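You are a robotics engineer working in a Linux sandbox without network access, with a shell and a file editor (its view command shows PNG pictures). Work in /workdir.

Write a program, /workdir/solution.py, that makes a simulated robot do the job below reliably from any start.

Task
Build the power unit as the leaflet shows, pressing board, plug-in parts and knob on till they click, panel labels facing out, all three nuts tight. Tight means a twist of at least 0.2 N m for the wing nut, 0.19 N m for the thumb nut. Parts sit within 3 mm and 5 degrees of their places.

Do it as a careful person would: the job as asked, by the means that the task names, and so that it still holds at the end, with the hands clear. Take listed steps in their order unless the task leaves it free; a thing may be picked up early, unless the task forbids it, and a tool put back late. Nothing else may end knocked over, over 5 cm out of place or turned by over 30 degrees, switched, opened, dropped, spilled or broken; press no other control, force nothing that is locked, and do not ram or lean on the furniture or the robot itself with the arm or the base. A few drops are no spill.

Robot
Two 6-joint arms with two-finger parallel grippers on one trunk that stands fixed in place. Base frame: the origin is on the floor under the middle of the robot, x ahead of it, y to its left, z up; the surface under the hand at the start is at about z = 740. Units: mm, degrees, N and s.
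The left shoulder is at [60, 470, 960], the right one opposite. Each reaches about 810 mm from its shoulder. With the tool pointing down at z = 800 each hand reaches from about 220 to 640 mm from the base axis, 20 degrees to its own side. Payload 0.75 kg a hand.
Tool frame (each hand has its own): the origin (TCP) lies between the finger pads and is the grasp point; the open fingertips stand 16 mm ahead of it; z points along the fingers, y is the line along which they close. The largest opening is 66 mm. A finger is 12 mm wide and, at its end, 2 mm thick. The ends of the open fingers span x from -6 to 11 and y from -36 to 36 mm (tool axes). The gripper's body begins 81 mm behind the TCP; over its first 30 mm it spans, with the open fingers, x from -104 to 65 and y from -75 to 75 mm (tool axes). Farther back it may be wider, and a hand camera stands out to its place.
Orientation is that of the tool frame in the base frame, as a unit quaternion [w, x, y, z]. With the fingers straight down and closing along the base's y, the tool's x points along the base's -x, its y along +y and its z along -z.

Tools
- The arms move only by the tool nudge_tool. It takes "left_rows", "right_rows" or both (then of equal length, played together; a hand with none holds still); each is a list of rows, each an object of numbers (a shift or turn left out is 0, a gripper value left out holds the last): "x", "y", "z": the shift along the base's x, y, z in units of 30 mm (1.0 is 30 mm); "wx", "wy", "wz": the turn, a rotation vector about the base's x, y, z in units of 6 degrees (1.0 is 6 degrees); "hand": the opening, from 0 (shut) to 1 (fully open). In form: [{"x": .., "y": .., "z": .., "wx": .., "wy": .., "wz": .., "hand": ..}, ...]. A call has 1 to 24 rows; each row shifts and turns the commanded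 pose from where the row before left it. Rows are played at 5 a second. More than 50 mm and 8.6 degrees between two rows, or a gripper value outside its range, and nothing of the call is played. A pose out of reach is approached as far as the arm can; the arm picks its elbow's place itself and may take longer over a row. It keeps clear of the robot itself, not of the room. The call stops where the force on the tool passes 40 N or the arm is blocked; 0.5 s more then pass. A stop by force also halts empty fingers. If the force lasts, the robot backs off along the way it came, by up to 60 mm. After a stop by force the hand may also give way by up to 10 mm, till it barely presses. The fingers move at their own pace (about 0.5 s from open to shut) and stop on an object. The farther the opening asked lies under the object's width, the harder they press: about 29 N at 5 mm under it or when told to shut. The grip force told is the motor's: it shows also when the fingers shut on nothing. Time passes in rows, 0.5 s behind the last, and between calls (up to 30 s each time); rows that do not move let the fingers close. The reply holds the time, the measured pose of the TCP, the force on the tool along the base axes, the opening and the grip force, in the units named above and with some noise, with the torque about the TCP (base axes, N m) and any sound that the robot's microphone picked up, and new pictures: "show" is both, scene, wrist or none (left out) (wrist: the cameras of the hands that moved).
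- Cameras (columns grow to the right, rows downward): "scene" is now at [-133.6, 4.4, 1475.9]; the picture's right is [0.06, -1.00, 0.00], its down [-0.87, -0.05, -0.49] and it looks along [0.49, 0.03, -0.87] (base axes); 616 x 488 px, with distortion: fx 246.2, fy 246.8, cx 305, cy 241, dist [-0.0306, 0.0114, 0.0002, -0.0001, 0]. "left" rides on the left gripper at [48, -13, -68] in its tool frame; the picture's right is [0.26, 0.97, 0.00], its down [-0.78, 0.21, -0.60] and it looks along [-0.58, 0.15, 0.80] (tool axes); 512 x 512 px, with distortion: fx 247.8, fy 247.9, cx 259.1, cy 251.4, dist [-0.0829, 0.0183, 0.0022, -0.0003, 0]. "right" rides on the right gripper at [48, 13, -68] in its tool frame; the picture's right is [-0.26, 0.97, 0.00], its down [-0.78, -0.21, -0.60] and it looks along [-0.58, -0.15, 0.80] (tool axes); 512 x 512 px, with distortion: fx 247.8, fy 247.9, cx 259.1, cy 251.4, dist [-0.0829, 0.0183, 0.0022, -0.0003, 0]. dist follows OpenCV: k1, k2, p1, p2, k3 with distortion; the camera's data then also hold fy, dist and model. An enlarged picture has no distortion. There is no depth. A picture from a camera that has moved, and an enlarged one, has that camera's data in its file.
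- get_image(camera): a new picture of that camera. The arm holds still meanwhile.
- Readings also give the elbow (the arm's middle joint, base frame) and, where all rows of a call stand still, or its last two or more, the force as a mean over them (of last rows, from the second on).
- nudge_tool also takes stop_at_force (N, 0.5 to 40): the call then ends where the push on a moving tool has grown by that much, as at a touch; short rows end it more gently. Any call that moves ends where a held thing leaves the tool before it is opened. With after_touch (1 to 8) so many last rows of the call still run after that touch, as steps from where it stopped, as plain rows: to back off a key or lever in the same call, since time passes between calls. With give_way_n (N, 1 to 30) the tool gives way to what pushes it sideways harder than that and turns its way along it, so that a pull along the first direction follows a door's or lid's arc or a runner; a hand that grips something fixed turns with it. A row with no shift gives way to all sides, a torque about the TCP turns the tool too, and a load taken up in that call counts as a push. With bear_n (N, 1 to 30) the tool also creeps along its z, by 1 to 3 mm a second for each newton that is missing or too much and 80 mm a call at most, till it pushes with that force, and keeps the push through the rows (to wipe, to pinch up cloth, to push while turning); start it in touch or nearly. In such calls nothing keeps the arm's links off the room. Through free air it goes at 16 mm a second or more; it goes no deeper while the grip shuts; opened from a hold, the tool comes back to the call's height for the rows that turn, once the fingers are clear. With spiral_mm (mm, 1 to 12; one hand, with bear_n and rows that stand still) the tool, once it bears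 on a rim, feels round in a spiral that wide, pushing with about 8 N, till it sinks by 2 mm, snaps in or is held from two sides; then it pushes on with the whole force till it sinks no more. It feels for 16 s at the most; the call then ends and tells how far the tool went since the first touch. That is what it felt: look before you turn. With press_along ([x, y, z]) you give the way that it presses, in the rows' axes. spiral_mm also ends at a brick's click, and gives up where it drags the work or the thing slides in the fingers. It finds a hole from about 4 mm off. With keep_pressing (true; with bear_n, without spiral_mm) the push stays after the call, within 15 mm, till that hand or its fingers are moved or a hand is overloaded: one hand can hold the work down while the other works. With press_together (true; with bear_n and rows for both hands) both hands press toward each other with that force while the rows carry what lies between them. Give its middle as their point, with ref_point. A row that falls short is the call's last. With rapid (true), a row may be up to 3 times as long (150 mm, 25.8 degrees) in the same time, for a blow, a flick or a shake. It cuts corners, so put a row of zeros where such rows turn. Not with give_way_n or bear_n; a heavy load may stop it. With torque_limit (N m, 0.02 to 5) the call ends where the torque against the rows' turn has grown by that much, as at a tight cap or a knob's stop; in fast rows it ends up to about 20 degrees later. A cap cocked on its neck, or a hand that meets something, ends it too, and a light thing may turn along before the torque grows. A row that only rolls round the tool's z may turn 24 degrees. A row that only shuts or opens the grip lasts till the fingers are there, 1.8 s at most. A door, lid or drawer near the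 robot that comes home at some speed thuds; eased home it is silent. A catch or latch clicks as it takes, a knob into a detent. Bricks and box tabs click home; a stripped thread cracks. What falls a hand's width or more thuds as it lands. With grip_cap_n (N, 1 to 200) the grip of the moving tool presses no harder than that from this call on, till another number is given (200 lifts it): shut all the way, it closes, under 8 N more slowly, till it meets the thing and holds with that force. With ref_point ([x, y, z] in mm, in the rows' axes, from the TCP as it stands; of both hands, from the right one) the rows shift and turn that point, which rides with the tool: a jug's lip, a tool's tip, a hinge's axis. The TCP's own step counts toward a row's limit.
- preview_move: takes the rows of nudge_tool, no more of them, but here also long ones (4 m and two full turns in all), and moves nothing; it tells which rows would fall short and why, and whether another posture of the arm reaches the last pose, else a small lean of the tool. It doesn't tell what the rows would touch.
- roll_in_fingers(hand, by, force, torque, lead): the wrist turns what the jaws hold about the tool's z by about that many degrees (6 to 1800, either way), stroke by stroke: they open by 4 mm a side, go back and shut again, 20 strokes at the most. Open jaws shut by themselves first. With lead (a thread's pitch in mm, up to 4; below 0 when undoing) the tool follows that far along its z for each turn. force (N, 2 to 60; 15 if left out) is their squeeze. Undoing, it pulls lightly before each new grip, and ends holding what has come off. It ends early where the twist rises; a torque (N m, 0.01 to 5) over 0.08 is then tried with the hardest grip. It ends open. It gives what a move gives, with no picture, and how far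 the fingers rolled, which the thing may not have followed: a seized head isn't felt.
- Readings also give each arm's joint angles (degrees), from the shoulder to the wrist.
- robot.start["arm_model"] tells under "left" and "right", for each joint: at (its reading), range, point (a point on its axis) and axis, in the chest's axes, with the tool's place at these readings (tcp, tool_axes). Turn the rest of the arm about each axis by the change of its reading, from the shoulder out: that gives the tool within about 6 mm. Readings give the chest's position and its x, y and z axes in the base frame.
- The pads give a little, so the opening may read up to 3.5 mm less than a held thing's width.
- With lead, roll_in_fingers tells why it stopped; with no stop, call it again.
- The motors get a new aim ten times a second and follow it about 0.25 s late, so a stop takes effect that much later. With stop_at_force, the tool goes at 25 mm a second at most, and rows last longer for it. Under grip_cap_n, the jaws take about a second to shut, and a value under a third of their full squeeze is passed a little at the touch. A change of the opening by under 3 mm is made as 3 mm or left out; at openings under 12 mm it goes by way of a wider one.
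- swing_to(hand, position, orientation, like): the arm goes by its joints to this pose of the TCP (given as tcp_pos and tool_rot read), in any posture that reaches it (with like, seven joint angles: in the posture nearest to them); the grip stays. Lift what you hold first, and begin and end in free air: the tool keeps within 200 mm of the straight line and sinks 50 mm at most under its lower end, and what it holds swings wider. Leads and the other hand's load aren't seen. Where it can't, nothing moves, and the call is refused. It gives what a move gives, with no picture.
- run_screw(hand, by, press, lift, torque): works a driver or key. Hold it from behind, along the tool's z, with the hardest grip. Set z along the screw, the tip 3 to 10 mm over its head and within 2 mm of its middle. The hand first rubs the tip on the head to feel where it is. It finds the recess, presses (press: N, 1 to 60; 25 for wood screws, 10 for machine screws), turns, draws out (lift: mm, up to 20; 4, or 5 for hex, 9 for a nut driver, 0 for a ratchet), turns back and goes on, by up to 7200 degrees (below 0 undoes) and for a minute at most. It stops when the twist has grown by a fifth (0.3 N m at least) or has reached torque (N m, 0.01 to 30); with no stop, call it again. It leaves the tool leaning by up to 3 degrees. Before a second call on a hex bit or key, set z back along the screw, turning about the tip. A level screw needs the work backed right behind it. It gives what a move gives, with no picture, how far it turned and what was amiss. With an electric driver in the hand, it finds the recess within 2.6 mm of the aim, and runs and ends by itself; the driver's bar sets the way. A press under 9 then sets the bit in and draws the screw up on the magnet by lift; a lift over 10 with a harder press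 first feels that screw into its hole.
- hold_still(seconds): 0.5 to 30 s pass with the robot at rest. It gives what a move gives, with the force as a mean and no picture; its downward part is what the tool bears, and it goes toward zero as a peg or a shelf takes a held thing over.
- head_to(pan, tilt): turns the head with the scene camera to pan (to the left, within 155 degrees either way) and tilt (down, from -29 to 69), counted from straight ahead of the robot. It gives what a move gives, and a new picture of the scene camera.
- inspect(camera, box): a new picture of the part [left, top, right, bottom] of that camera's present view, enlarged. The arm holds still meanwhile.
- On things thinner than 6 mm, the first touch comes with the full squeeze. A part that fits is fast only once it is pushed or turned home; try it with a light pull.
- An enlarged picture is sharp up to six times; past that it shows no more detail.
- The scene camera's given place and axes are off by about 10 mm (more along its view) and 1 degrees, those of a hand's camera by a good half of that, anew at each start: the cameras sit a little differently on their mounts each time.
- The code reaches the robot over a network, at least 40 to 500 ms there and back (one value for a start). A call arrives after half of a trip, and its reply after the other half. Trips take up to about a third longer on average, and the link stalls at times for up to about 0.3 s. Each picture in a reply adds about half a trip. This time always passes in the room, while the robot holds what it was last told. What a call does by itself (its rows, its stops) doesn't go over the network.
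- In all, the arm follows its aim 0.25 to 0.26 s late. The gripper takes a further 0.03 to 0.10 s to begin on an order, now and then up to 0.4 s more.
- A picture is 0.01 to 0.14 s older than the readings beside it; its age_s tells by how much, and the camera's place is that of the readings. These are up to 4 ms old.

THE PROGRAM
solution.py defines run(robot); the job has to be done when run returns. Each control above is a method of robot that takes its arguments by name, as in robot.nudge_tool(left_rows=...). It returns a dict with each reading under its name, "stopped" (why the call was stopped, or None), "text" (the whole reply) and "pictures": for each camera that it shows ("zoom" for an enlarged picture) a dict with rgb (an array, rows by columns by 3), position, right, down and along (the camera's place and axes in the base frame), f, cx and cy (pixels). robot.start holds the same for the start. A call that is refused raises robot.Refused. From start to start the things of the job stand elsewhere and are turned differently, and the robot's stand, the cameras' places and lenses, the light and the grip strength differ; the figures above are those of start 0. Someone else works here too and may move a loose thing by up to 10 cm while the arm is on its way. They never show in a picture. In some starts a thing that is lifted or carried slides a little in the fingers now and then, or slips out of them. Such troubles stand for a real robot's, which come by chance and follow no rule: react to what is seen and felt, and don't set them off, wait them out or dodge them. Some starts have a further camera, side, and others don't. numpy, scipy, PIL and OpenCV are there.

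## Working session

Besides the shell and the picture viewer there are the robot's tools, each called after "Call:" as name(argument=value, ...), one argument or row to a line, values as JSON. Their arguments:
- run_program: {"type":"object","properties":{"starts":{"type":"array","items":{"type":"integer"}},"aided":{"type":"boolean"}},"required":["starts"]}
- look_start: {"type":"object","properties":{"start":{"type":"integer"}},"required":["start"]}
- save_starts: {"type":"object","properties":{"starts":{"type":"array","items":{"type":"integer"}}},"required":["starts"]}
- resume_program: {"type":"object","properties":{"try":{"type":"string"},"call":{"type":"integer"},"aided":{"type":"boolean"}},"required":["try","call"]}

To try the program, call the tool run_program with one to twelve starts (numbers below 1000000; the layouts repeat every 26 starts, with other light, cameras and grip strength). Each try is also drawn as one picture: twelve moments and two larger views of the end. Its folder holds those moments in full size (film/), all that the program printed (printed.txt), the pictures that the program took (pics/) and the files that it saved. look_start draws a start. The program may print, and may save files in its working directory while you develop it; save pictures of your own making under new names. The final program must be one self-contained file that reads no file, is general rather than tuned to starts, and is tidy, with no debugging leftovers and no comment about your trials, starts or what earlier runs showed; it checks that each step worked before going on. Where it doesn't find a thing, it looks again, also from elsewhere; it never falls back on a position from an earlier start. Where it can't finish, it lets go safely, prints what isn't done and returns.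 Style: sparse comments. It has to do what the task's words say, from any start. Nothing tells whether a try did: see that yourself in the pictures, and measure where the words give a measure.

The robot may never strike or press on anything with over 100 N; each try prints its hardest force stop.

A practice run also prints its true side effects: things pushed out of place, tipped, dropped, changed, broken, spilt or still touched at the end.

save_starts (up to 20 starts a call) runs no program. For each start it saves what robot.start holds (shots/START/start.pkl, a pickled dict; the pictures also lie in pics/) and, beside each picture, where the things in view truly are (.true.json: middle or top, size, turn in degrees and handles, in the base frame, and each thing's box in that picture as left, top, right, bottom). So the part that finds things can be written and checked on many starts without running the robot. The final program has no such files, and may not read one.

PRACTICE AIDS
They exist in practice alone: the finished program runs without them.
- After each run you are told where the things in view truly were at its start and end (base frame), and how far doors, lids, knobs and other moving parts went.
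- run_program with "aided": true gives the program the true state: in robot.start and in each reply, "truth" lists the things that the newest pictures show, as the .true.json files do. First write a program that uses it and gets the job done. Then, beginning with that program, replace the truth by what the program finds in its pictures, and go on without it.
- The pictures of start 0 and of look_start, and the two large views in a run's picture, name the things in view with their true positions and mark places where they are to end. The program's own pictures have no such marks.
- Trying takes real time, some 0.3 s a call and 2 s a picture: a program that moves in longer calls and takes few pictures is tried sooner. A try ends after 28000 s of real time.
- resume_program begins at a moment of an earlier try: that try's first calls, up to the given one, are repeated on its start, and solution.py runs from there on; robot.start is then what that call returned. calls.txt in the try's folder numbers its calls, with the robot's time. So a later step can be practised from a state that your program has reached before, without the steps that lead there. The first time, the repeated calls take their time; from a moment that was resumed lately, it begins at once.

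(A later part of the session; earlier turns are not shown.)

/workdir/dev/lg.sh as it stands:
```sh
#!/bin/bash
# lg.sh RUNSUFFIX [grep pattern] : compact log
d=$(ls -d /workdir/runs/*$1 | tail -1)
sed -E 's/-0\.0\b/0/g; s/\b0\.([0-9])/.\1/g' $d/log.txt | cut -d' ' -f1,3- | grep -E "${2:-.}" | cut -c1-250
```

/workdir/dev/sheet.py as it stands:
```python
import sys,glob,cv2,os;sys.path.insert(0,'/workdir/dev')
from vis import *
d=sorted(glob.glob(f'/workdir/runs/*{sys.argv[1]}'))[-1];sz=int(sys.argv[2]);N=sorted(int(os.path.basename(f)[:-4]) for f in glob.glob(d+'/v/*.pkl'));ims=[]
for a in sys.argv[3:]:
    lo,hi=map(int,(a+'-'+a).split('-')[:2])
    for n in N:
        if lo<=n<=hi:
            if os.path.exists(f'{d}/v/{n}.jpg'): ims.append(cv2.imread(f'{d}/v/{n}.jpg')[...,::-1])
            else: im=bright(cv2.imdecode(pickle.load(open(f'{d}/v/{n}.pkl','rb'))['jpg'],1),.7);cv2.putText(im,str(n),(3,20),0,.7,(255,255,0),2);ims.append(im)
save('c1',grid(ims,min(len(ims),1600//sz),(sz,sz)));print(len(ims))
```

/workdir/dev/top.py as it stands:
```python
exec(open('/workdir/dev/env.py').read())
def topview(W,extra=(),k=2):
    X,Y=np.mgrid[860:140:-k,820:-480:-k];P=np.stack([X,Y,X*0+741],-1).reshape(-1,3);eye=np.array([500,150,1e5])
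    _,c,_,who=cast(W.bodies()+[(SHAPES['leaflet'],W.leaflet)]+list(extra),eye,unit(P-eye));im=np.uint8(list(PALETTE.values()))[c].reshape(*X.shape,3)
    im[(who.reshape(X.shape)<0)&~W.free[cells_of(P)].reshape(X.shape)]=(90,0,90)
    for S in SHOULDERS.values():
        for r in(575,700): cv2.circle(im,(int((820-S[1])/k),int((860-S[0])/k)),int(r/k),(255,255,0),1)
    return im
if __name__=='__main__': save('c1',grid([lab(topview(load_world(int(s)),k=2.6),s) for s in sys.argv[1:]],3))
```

View /workdir/pics/c1.png

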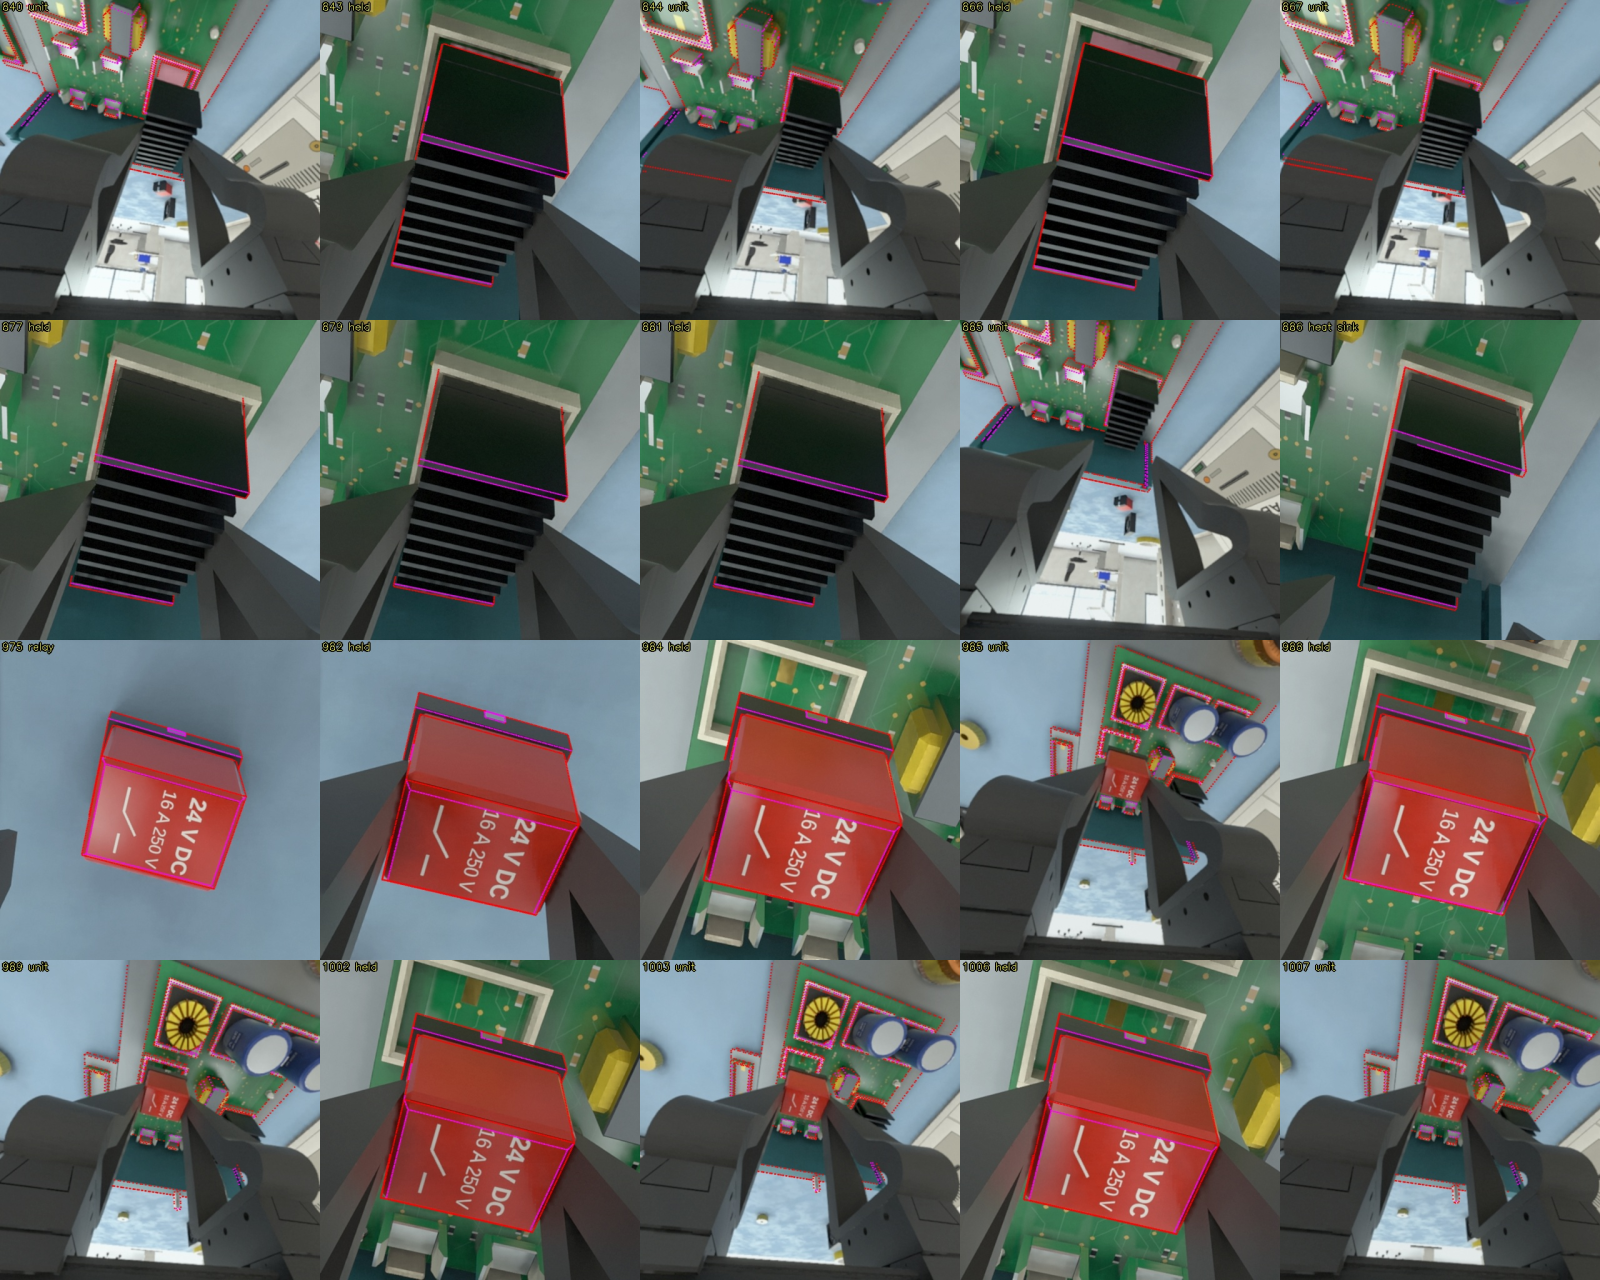

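```bash
cd /workdir && dev/lg.sh 035_start3 | awk '$1>=1100&&$1<=1185' | cut -c1-110; python3 dev/sheet.py 035_start3 400 1101-1175
```

```text
1100 sight fan .96 .90 436 [-.7 0 .3 1.0 .5 .4]
1100 check [0 -.4 .3 .3 -.3 .1] 
1100 #### STATE 14 front panel
1102 sight front panel .96 .84 586 [.1 .6 .3 .0 .2 .1]
1102 evidence [841.0 9.8] [313.6 .0]
1102 votes [1144.8 .0]
1102 == pick front panel .07 left 2 .82
1104 sight front panel .74 .54 696 [-.4 -.2 .1 .0 .4 .0]
1108 at [.5 .3 .5 .0 .1 -.3]
1109 grip 1.90 25.20
1111 held .78 501 [.9 -.2 -.4 .4 1.1 -.5] 1.90
1111 put .07 True [348.9 127.6 746.6]
1113 held .84 536 [3.4 .0 -7.3 -1.1 4.5 -.6] 1.90
1114 unit .77 227 [.4 1.4 -.1 .5 -.5 .3]
1117 held .82 540 [.2 .1 -.1 -.1 .3 0] 1.90
1118 unit .78 241 [-.3 -.1 .1 .0 -.1 0]
1119 at [.5 .4 .9 .3 -.1 .0]
1123 at [.7 .1 .6 .2 -.2 -.4]
1127 at [.2 .4 .5 -.1 .1 0]
1131 sunk [1.3 -1.6 53.4 -.5 -.1 .2]
1132 wiggled [.8 -1.3 53.3 -.4 -.1 .2]
1134 held .81 539 [.1 -.1 -.1 .1 .2 -.1] 1.90
1135 unit .78 241 [0 .2 -.2 .0 -.1 .0]
1138 held .78 539 [-.1 .1 .0 -.1 -.1 .1] 1.90
1139 unit .78 235 [.2 -.3 -.1 .1 .1 0]
1140 at [-.8 -.1 .4 -.4 -.2 -.2]
1144 at [0 .4 .2 .0 .1 .2]
1149 sunk [2.9 2.9 42.8 -.1 -.1 .5]
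1150 wiggled [2.1 3.2 42.8 .0 .1 .5]
1152 held .82 547 [-.6 .1 .0 -.1 -.9 -.2] 1.90
1153 unit .77 246 [.0 .2 .0 -.1 0 0]
1156 held .79 547 [.0 0 .0 .0 .0 .1] 1.90
1157 unit .77 250 [-.1 -.1 0 .2 .1 .0]
1158 at [.3 .1 -.2 -.2 -.1 -.2]
1163 sunk [-.8 -2.1 36.1 -.5 -.1 .1]
1164 wiggled [-.9 -1.4 35.9 -.3 -.1 .3]
1166 held .75 565 [-1.8 .1 .2 -.2 -2.5 -.4] 1.90
1167 unit .77 250 [0 .0 .3 -.2 0 .1]
1170 held .73 556 [-.5 0 -.1 .1 -.7 -.1] 1.90
1171 unit .76 255 [0 .1 -.1 .2 .0 .0]
1172 at [-.7 .2 -.3 -.7 .2 -.1]
1176 at [-.1 .4 -.1 .3 -.2 -.4]
1180 at [.1 .2 0 -.1 .3 .1]
1185 sunk [-.2 -.3 35.3 -.4 .2 .4]
19
```

View /workdir/pics/c1.png

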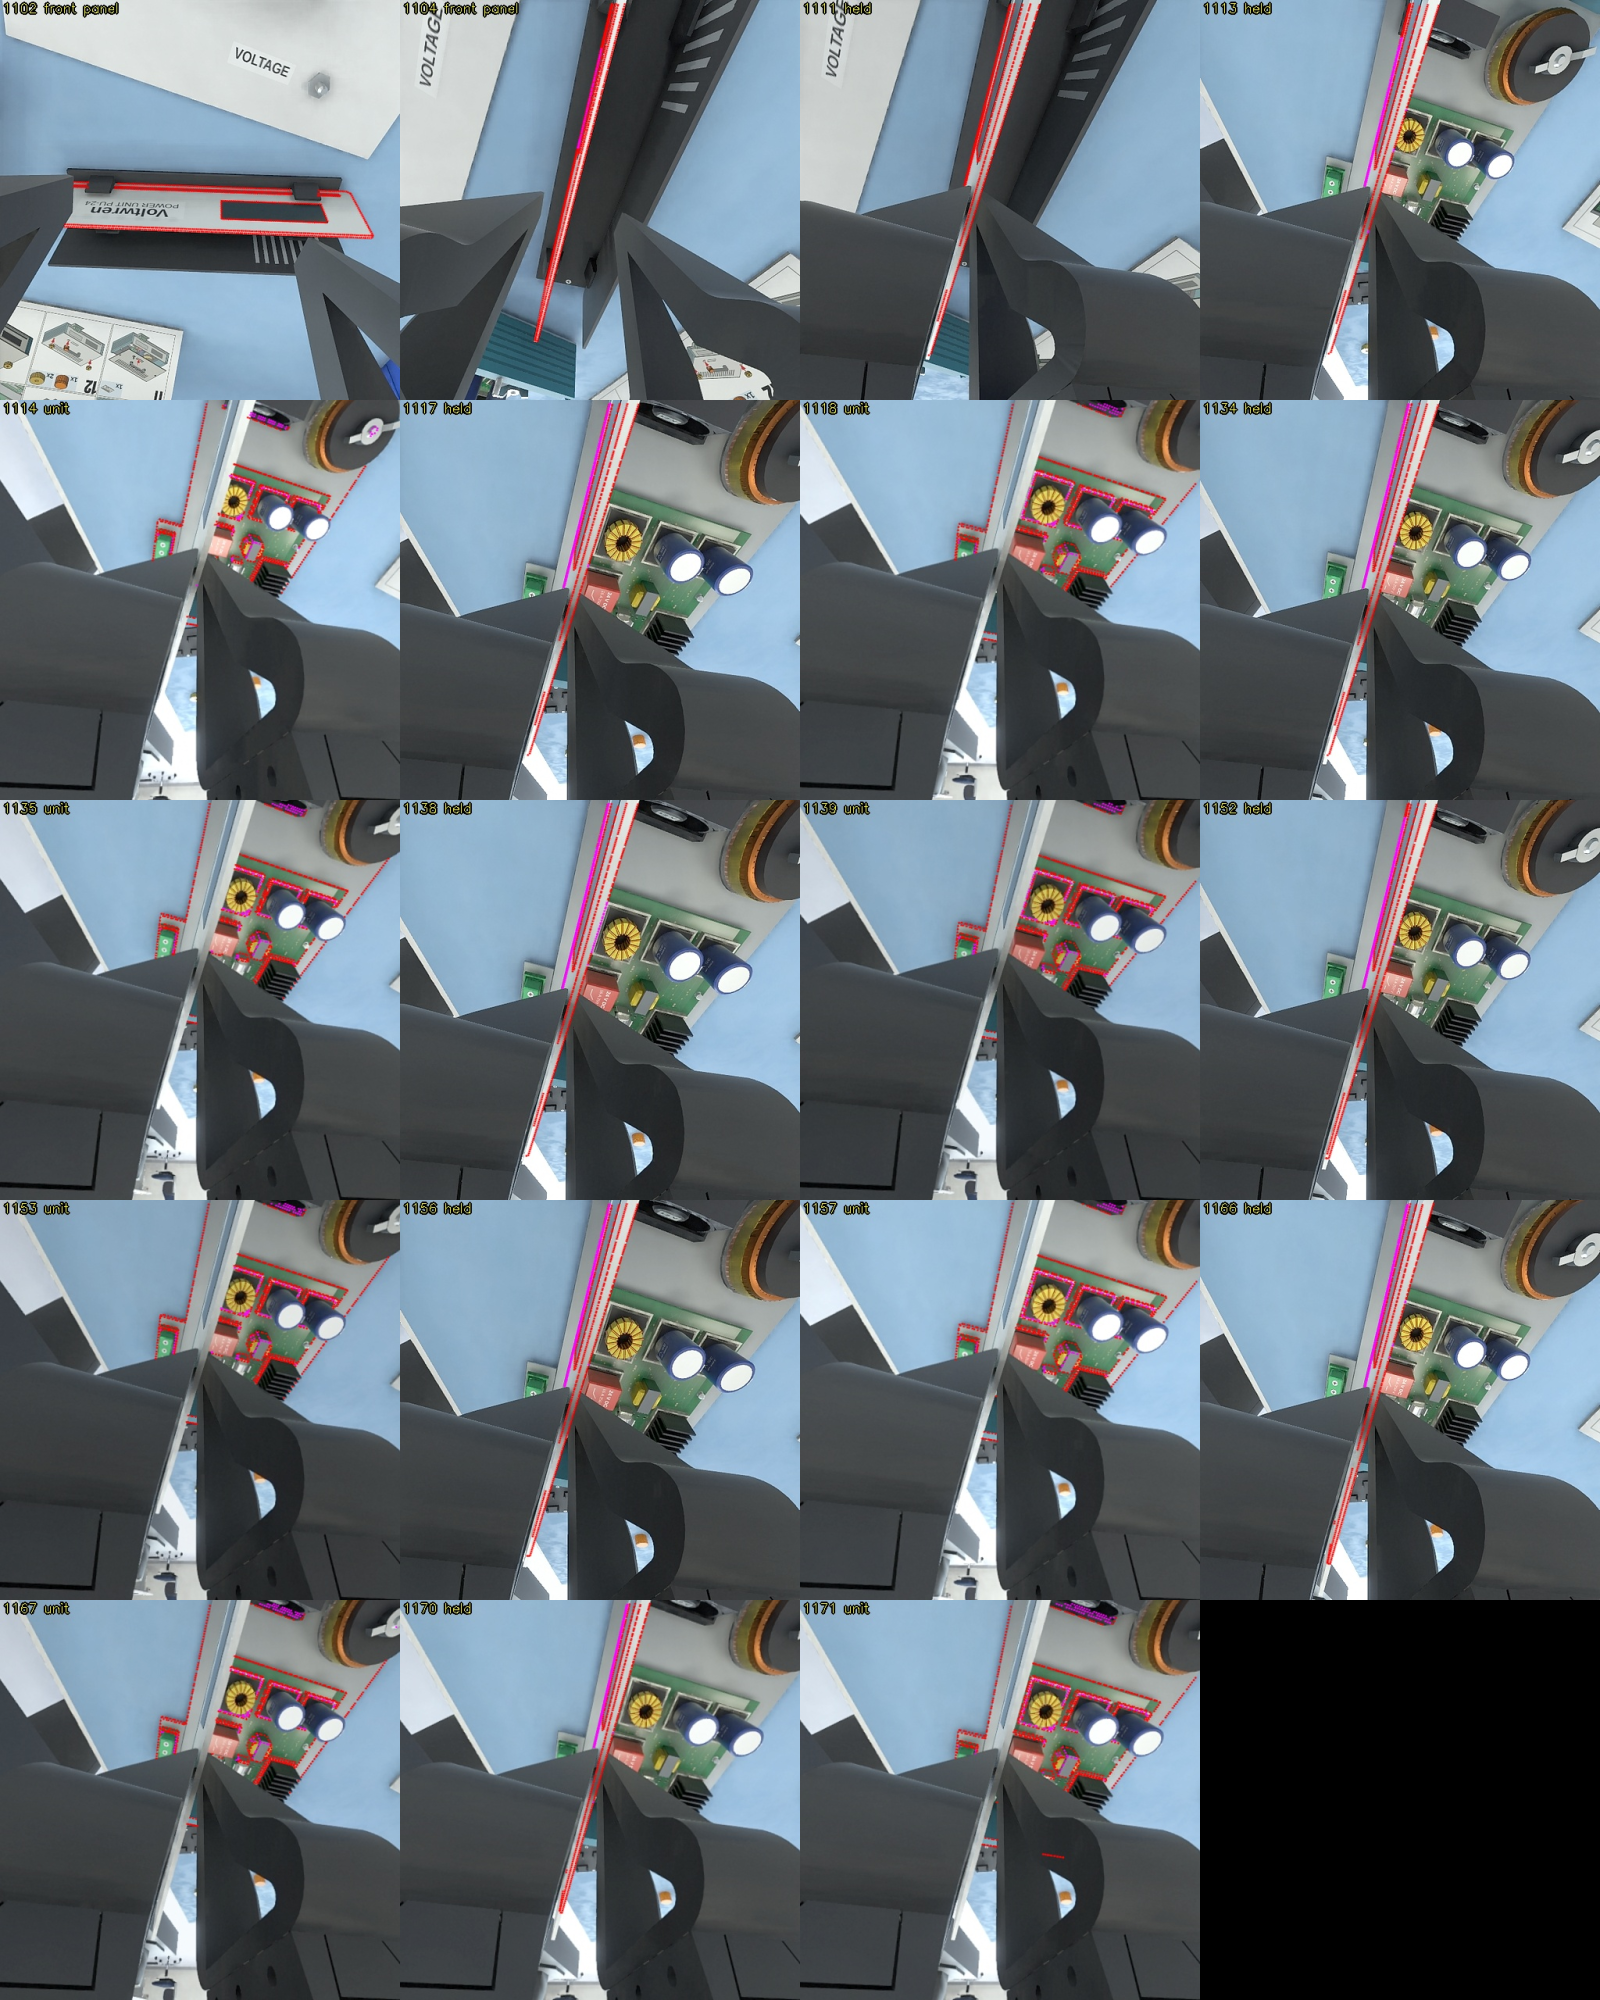

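```bash
cd /workdir && grep -h "joint 2 at" runs/035_start2/log.txt | cut -c1-330; cat > dev/tw.sh <<'EOF'
#!/bin/bash
# tw.sh RUN [n last strokes]: twist readings per stroke
/workdir/dev/lg.sh $1 'twist|nut \[|readings|TEXT stop|STATE' | awk '{ if($2=="nut") printf "\n%s %s: ",$1,$5; else if ($2=="twist") printf "%d ",$3*100; else if ($2=="readings") printf "r"; else if ($2=="TEXT") printf "STOP "; else printf "|"}' | grep -B${2:-1} -E '\||STOP'; echo
EOF
chmod +x dev/tw.sh; dev/tw.sh 035_start2; dev/tw.sh 035_start3; dev/lg.sh 035_start2 readings | tail -4; dev/lg.sh 035_start3 readings | tail -4; dev/lg.sh 035_start3 | awk '$1>=767&&$1<=800' | cut -c1-100;  dev/lg.sh 035_start3 | awk '$1>=960&&$1<=990' | cut -c1-100
```

```text
147 272   TEXT left hand out of reach, approached as far as the arm can: row 8 (row 8: joint 2 at its end (1 is at the shoulder); short by 40.0 mm and 4.0 degrees)
148 273   TEXT left hand out of reach, approached as far as the arm can: row 1 (row 1: joint 2 at its end (1 is at the shoulder); short by 31.0 mm and 3.0 degrees)
|||||
--
517 47.6]: 2 -1 1 -5 0 1 -1 2 6 7 
538 47.5]: rrr18 rrr24 rrr25 rrr19 9 -2 7 rrr17 16 rr15 rr15 10 13 4 rr16 rrr20 rrr20 rrr21 rrr25 rrr32 |||||

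|||||
--
467 46.9]: -3 6 -2 -3 2 5 2 3 6 
487 46.5]: 2 rrr20 rrr24 rrr23 12 8 STOP 
513 46.0]: 
525 46.2]: rrr21 rrr15 r15 -9 7 11 rr14 rrr20 14 r16 2 rrr32 ||||||||||

595 readings [35.0 30.0 32.0 28.0] .06
597 readings [41.0 37.0] .06
598 readings [41.0 37.0 36.0] .06
599 readings [41.0 37.0 36.0 38.0] .06
553 readings [22.0 19.0] .05
556 readings [40.0 38.0] .05
557 readings [40.0 38.0 34.0] .05
558 readings [40.0 38.0 34.0 35.0] .05
767 sight capacitor .75 .61 446 [-.3 -.4 .1 1.0 .9 .8]
767 check [-.2 0 .9 .0 -.3 -.1] heard: snap
767 #### STATE 8 heat sink
767 == pull right [-86.9 23.3 .0] []
770 unit .63 303 [.5 .1 -.7 .0 -.4 -.5]
774 at [.3 .7 1.3 .1 .2 -.3]
775 grip 5.30 24.90
776 drag 1.53 4.12 [-.1 -.3 .1 0 -.4 -.1] 5.30
777 drag 6.47 4.38 [-.5 -1.9 .0 -.6 .1 -.1] 5.30
778 drag 9.29 5.18 [-.7 -2.6 -.1 -.4 .0 -.1] 5.30
779 drag 12.03 5.99 [-.8 -3.1 0 -.7 0 -.1] 5.30
780 drag 15.30 6.68 [-1.0 -3.7 .2 -.8 .2 -.1] 5.30
781 drag 19.29 7.18 [-1.0 -3.9 -.1 -.8 .5 0] 5.30
782 drag 26.55 6.86 [-1.1 -4.0 0 -1.2 .6 0] 5.30
783 drag 32.58 6.85 [-1.1 -3.9 .1 -1.2 .7 .1] 5.30
784 drag 39.87 6.53 [-1.0 -3.8 .1 -1.2 .6 .3] 5.30
785 drag 46.08 6.48 [-1.0 -3.8 0 -1.2 .7 .3] 5.30
786 drag 51.75 6.56 [-1.0 -3.9 -.1 -1.1 .6 .4] 5.30
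787 drag 58.09 6.48 [-.9 -3.5 -.2 -1.2 .5 .5] 5.30
788 drag 65.59 6.10 [-.9 -3.4 0 -1.2 .5 .5] 5.30
789 drag 71.69 6.08 [-.8 -3.0 0 -.9 .3 .7] 5.30
790 drag 77.68 6.08 [-.8 -3.1 .0 -.9 .2 .8] 5.30
791 drag 82.70 6.32 [-.7 -2.7 0 -1.0 .3 .7] 5.30
792 drag 90.17 5.96 [-.6 -2.2 0 -1.0 .2 .7] 5.30
796 unit .62 330 [-4.8 -3.0 -1.3 -.1 -.3 1.7]
796 == pick heat sink .71 right 30 9.93
798 sight heat sink .99 .49 393 [.2 4.0 -.8 .1 .2 -.2]
961 sight terminal block .64 .85 500 [-.2 -.5 -1.6 .7 -.4 -.1]
961 evidence [159.4 .6] [2.5 -44.7]
961 votes [206.0 .0]
961 == pick terminal block 4.24 right 24 9.43
963 sight terminal block .86 .90 401 [0 .1 .5 -.1 -.4 0]
967 at [.2 .4 .0 -.3 .2 -.3]
968 grip 23.00 25.20
970 held .73 397 [.5 .3 0 .4 -2.0 -.4] 23.00
970 put 4.19 False [434.1 -182.6 747.0]
972 held .78 405 [-.3 -.2 -.2 1.2 2.3 .6] 23.00
976 down True [3.7 2.2 13.1 1.0 -1.2 .0]
976 !!! TROUBLE something is in the way of the terminal block
978 put 4.16 False [400.2 -100.0 747.0]
980 held .69 383 [.4 .1 -.1 -.4 -2.0 -.4] 23.00
987 down True [1.7 2.0 .6 .5 -.6 .2]
990 == pick terminal block 3.09 right 40 40.27
```

```bash
cd /workdir && dev/lg.sh 035_start2 'twist|grip|at |sight' | awk '$1>=517&&$1<=602' | cut -d' ' -f2- | sed 's/twist //' | tr '\n' ';'; echo; echo;  dev/lg.sh 035_start3 'twist|grip|at |sight' | awk '$1>=487&&$1<=560' | cut -d' ' -f2- | sed 's/twist //'| tr '\n' ';'; python3 dev/sheet.py 035_start3 400 467 487-560; grep -n "range" -m3 start0/*.json 2>/dev/null | head -3; python3 -c "
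import pickle;d=pickle.load(open('shots/2/start.pkl','rb'));print([j['range'] for j in d['arm_model']['left']['joints']])"
```

```text
sight wing nut .76 .63 583 [.8 .2 .2 .8 -.1 .4];at [0 .3 .9 .1 -.1 .1];grip 32.50 29.20;.02 32.50;-.01 32.50;.01 32.50;-.05 32.50;.00 32.50;.01 32.50;-.01 32.50;.02 32.50;.06 32.50;.07 32.50;sight wing nut .78 .64 532 [.8 .3 .3 1.0 0 -.2];at [.2 .7 .2 0 -.1 .0];grip 32.50 29.00;.18 32.50;.24 32.50;.25 32.30;.19 32.30;.09 31.90;-.02 31.30;.07 12.20;.17 12.20;.16 12.20;.15 12.40;.15 12.60;.10 12.60;.13 12.60;.04 12.60;.16 12.20;.20 12.40;.20 12.60;.21 12.60;.25 12.80;.32 12.80;

sight wing nut .78 .67 535 [.7 -.6 .1 .1 -.3 .2];at [.4 -.7 .5 .1 -.2 -.3];grip 32.60 25.30;.02 32.60;.20 32.60;.24 32.60;.23 32.40;.12 32.40;.08 31.70;sight wing nut .84 .71 541 [.1 0 -.6 -1.0 -.2 153.7];at [.2 -.2 .3 -.1 .0 -.4];grip 32.60 25.20;sight wing nut .81 .68 512 [.1 .1 .1 -.2 .1 -.2];at [.2 -.2 .5 -.1 .0 -.4];grip 32.60 25.40;.21 32.60;.15 32.40;.15 32.20;-.09 31.00;.07 12.00;.11 12.00;.14 12.00;.20 12.50;.14 12.70;.16 12.70;.02 11.30;.32 8.40;4Traceback (most recent call last):
  File "<string>", line 2, in <module>
    import pickle;d=pickle.load(open('shots/2/start.pkl','rb'));print([j['range'] for j in d['arm_model']['left']['joints']])
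                                                                                           ~~~~~~~~~~~~~~~~~~~~~~^^^^^^^^^^
KeyError: 'joints'
```

View /workdir/pics/c1.png

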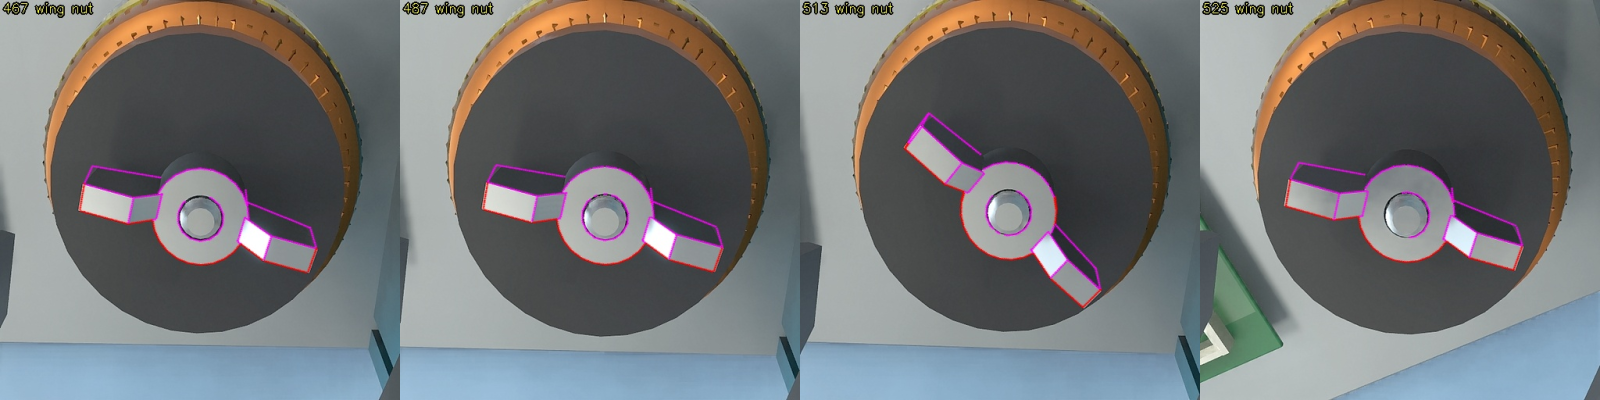

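```bash
cd /workdir && cat dev/p2.py; python3 -c "
import pickle;d=pickle.load(open('shots/2/start.pkl','rb'));m=d['arm_model']['left'];print({k:v for k,v in m.items() if k=='range'} or [v.get('range') for v in m.values() if isinstance(v,dict)])"; sed -n '143,150p' runs/035_start2/calls.txt | cut -c1-200
```

```text
# offline dry run of the job's planning, with motions stubbed
exec(open('/workdir/dev/top.py').read().split("if __name__")[0])
tl=lambda T:round(np.arccos(min(1,-T[2,2]))/DEG)
OUT=[]
class Dry:
    load=None
    def carry(s,th,r):
        for k in range(5):
            c,a,AP,G,w=r.pick(th.pose)
            if a is None: raise Trouble('XXX')
            c2,P,fin=r.put(a,G,w);OUT.append('~'*int(norm(offset(AP,G)[3:])/.19)+f'{a.side[0].upper()}{round(tl(th.pose@G)/10) or ""}>{round(tl(P@G)/10) or ""}');th.pose=P
            if k==0: c0=c
            if fin or not len(r.goals): OUT.append('(%.1f)'%c0 if c0>3.5 else '');return P
    def drag(s,arm,T,move):
        ch=W.named('chassis');ch.pose=dragged(ch.pose,apply(inv(ch.pose)@T,PAD),unit(move),norm(move))[-1];OUT.append(f'[{arm.side[0]}{tl(T)} {move[0]:.0f},{move[1]:.0f}]')
ims=[]
for s in sys.argv[1:]:
    W=load_world(int(s));OUT.clear();t0=time.process_time();J=Job.__new__(Job);J.world,J.hands,J.sites=W,Dry(),list(STEPS);J.refind=lambda t:0;P0=W.named('chassis').pose
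    pa=J.put_aside
    def aside(ts,f):
        for t in ts: OUT.append('{'+t.name[:4]);pa([t],f);OUT.append('}')
    J.put_aside=aside
    for site in STEPS:
        host=W.named(site.host);th=min([t for t in W.things if t.name==site.part and not t.host],key=lambda t:norm(t.middle-host.middle));OUT.append(' '+site.part[:3]+':')
        try:
            J.ready_unit(th);r=W.route(th,site)
            if W.overreach(W.named('chassis').pose,[site])[0]>0: OUT.append('FAR')
            if r.pick(th.pose).arm is None: J.put_aside(*W.blockers(th,site));r=W.route(th,site)
            J.hands.carry(th,r)
        except Trouble as e: OUT.append('!!!'+str(e)[-12:])
        th.host,th.local=host,site.pose;del J.sites[0]
    d=offset(P0,W.named('chassis').pose);print(s,round(time.process_time()-t0),''.join(OUT),'moved %.0f %.0f'%(norm(d[:3]),d[5]/DEG));ims.append(lab(topview(W,k=2.6),s))
save('c1',grid(ims,3))
{'range': [[-175.0, 175.0], [-104.0, 70.0], [0.0, 0.0], [2.0, 178.0], [-175.0, 175.0], [-105.0, 126.0], [-175.0, 175.0]]}
143 267.0 s nudge_tool
144 268.5 s nudge_tool
145 268.6 s get_image
146 268.9 s inspect
147 271.7 s nudge_tool
148 272.6 s nudge_tool
149 278.4 s nudge_tool
150 280.5 s nudge_tool
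```

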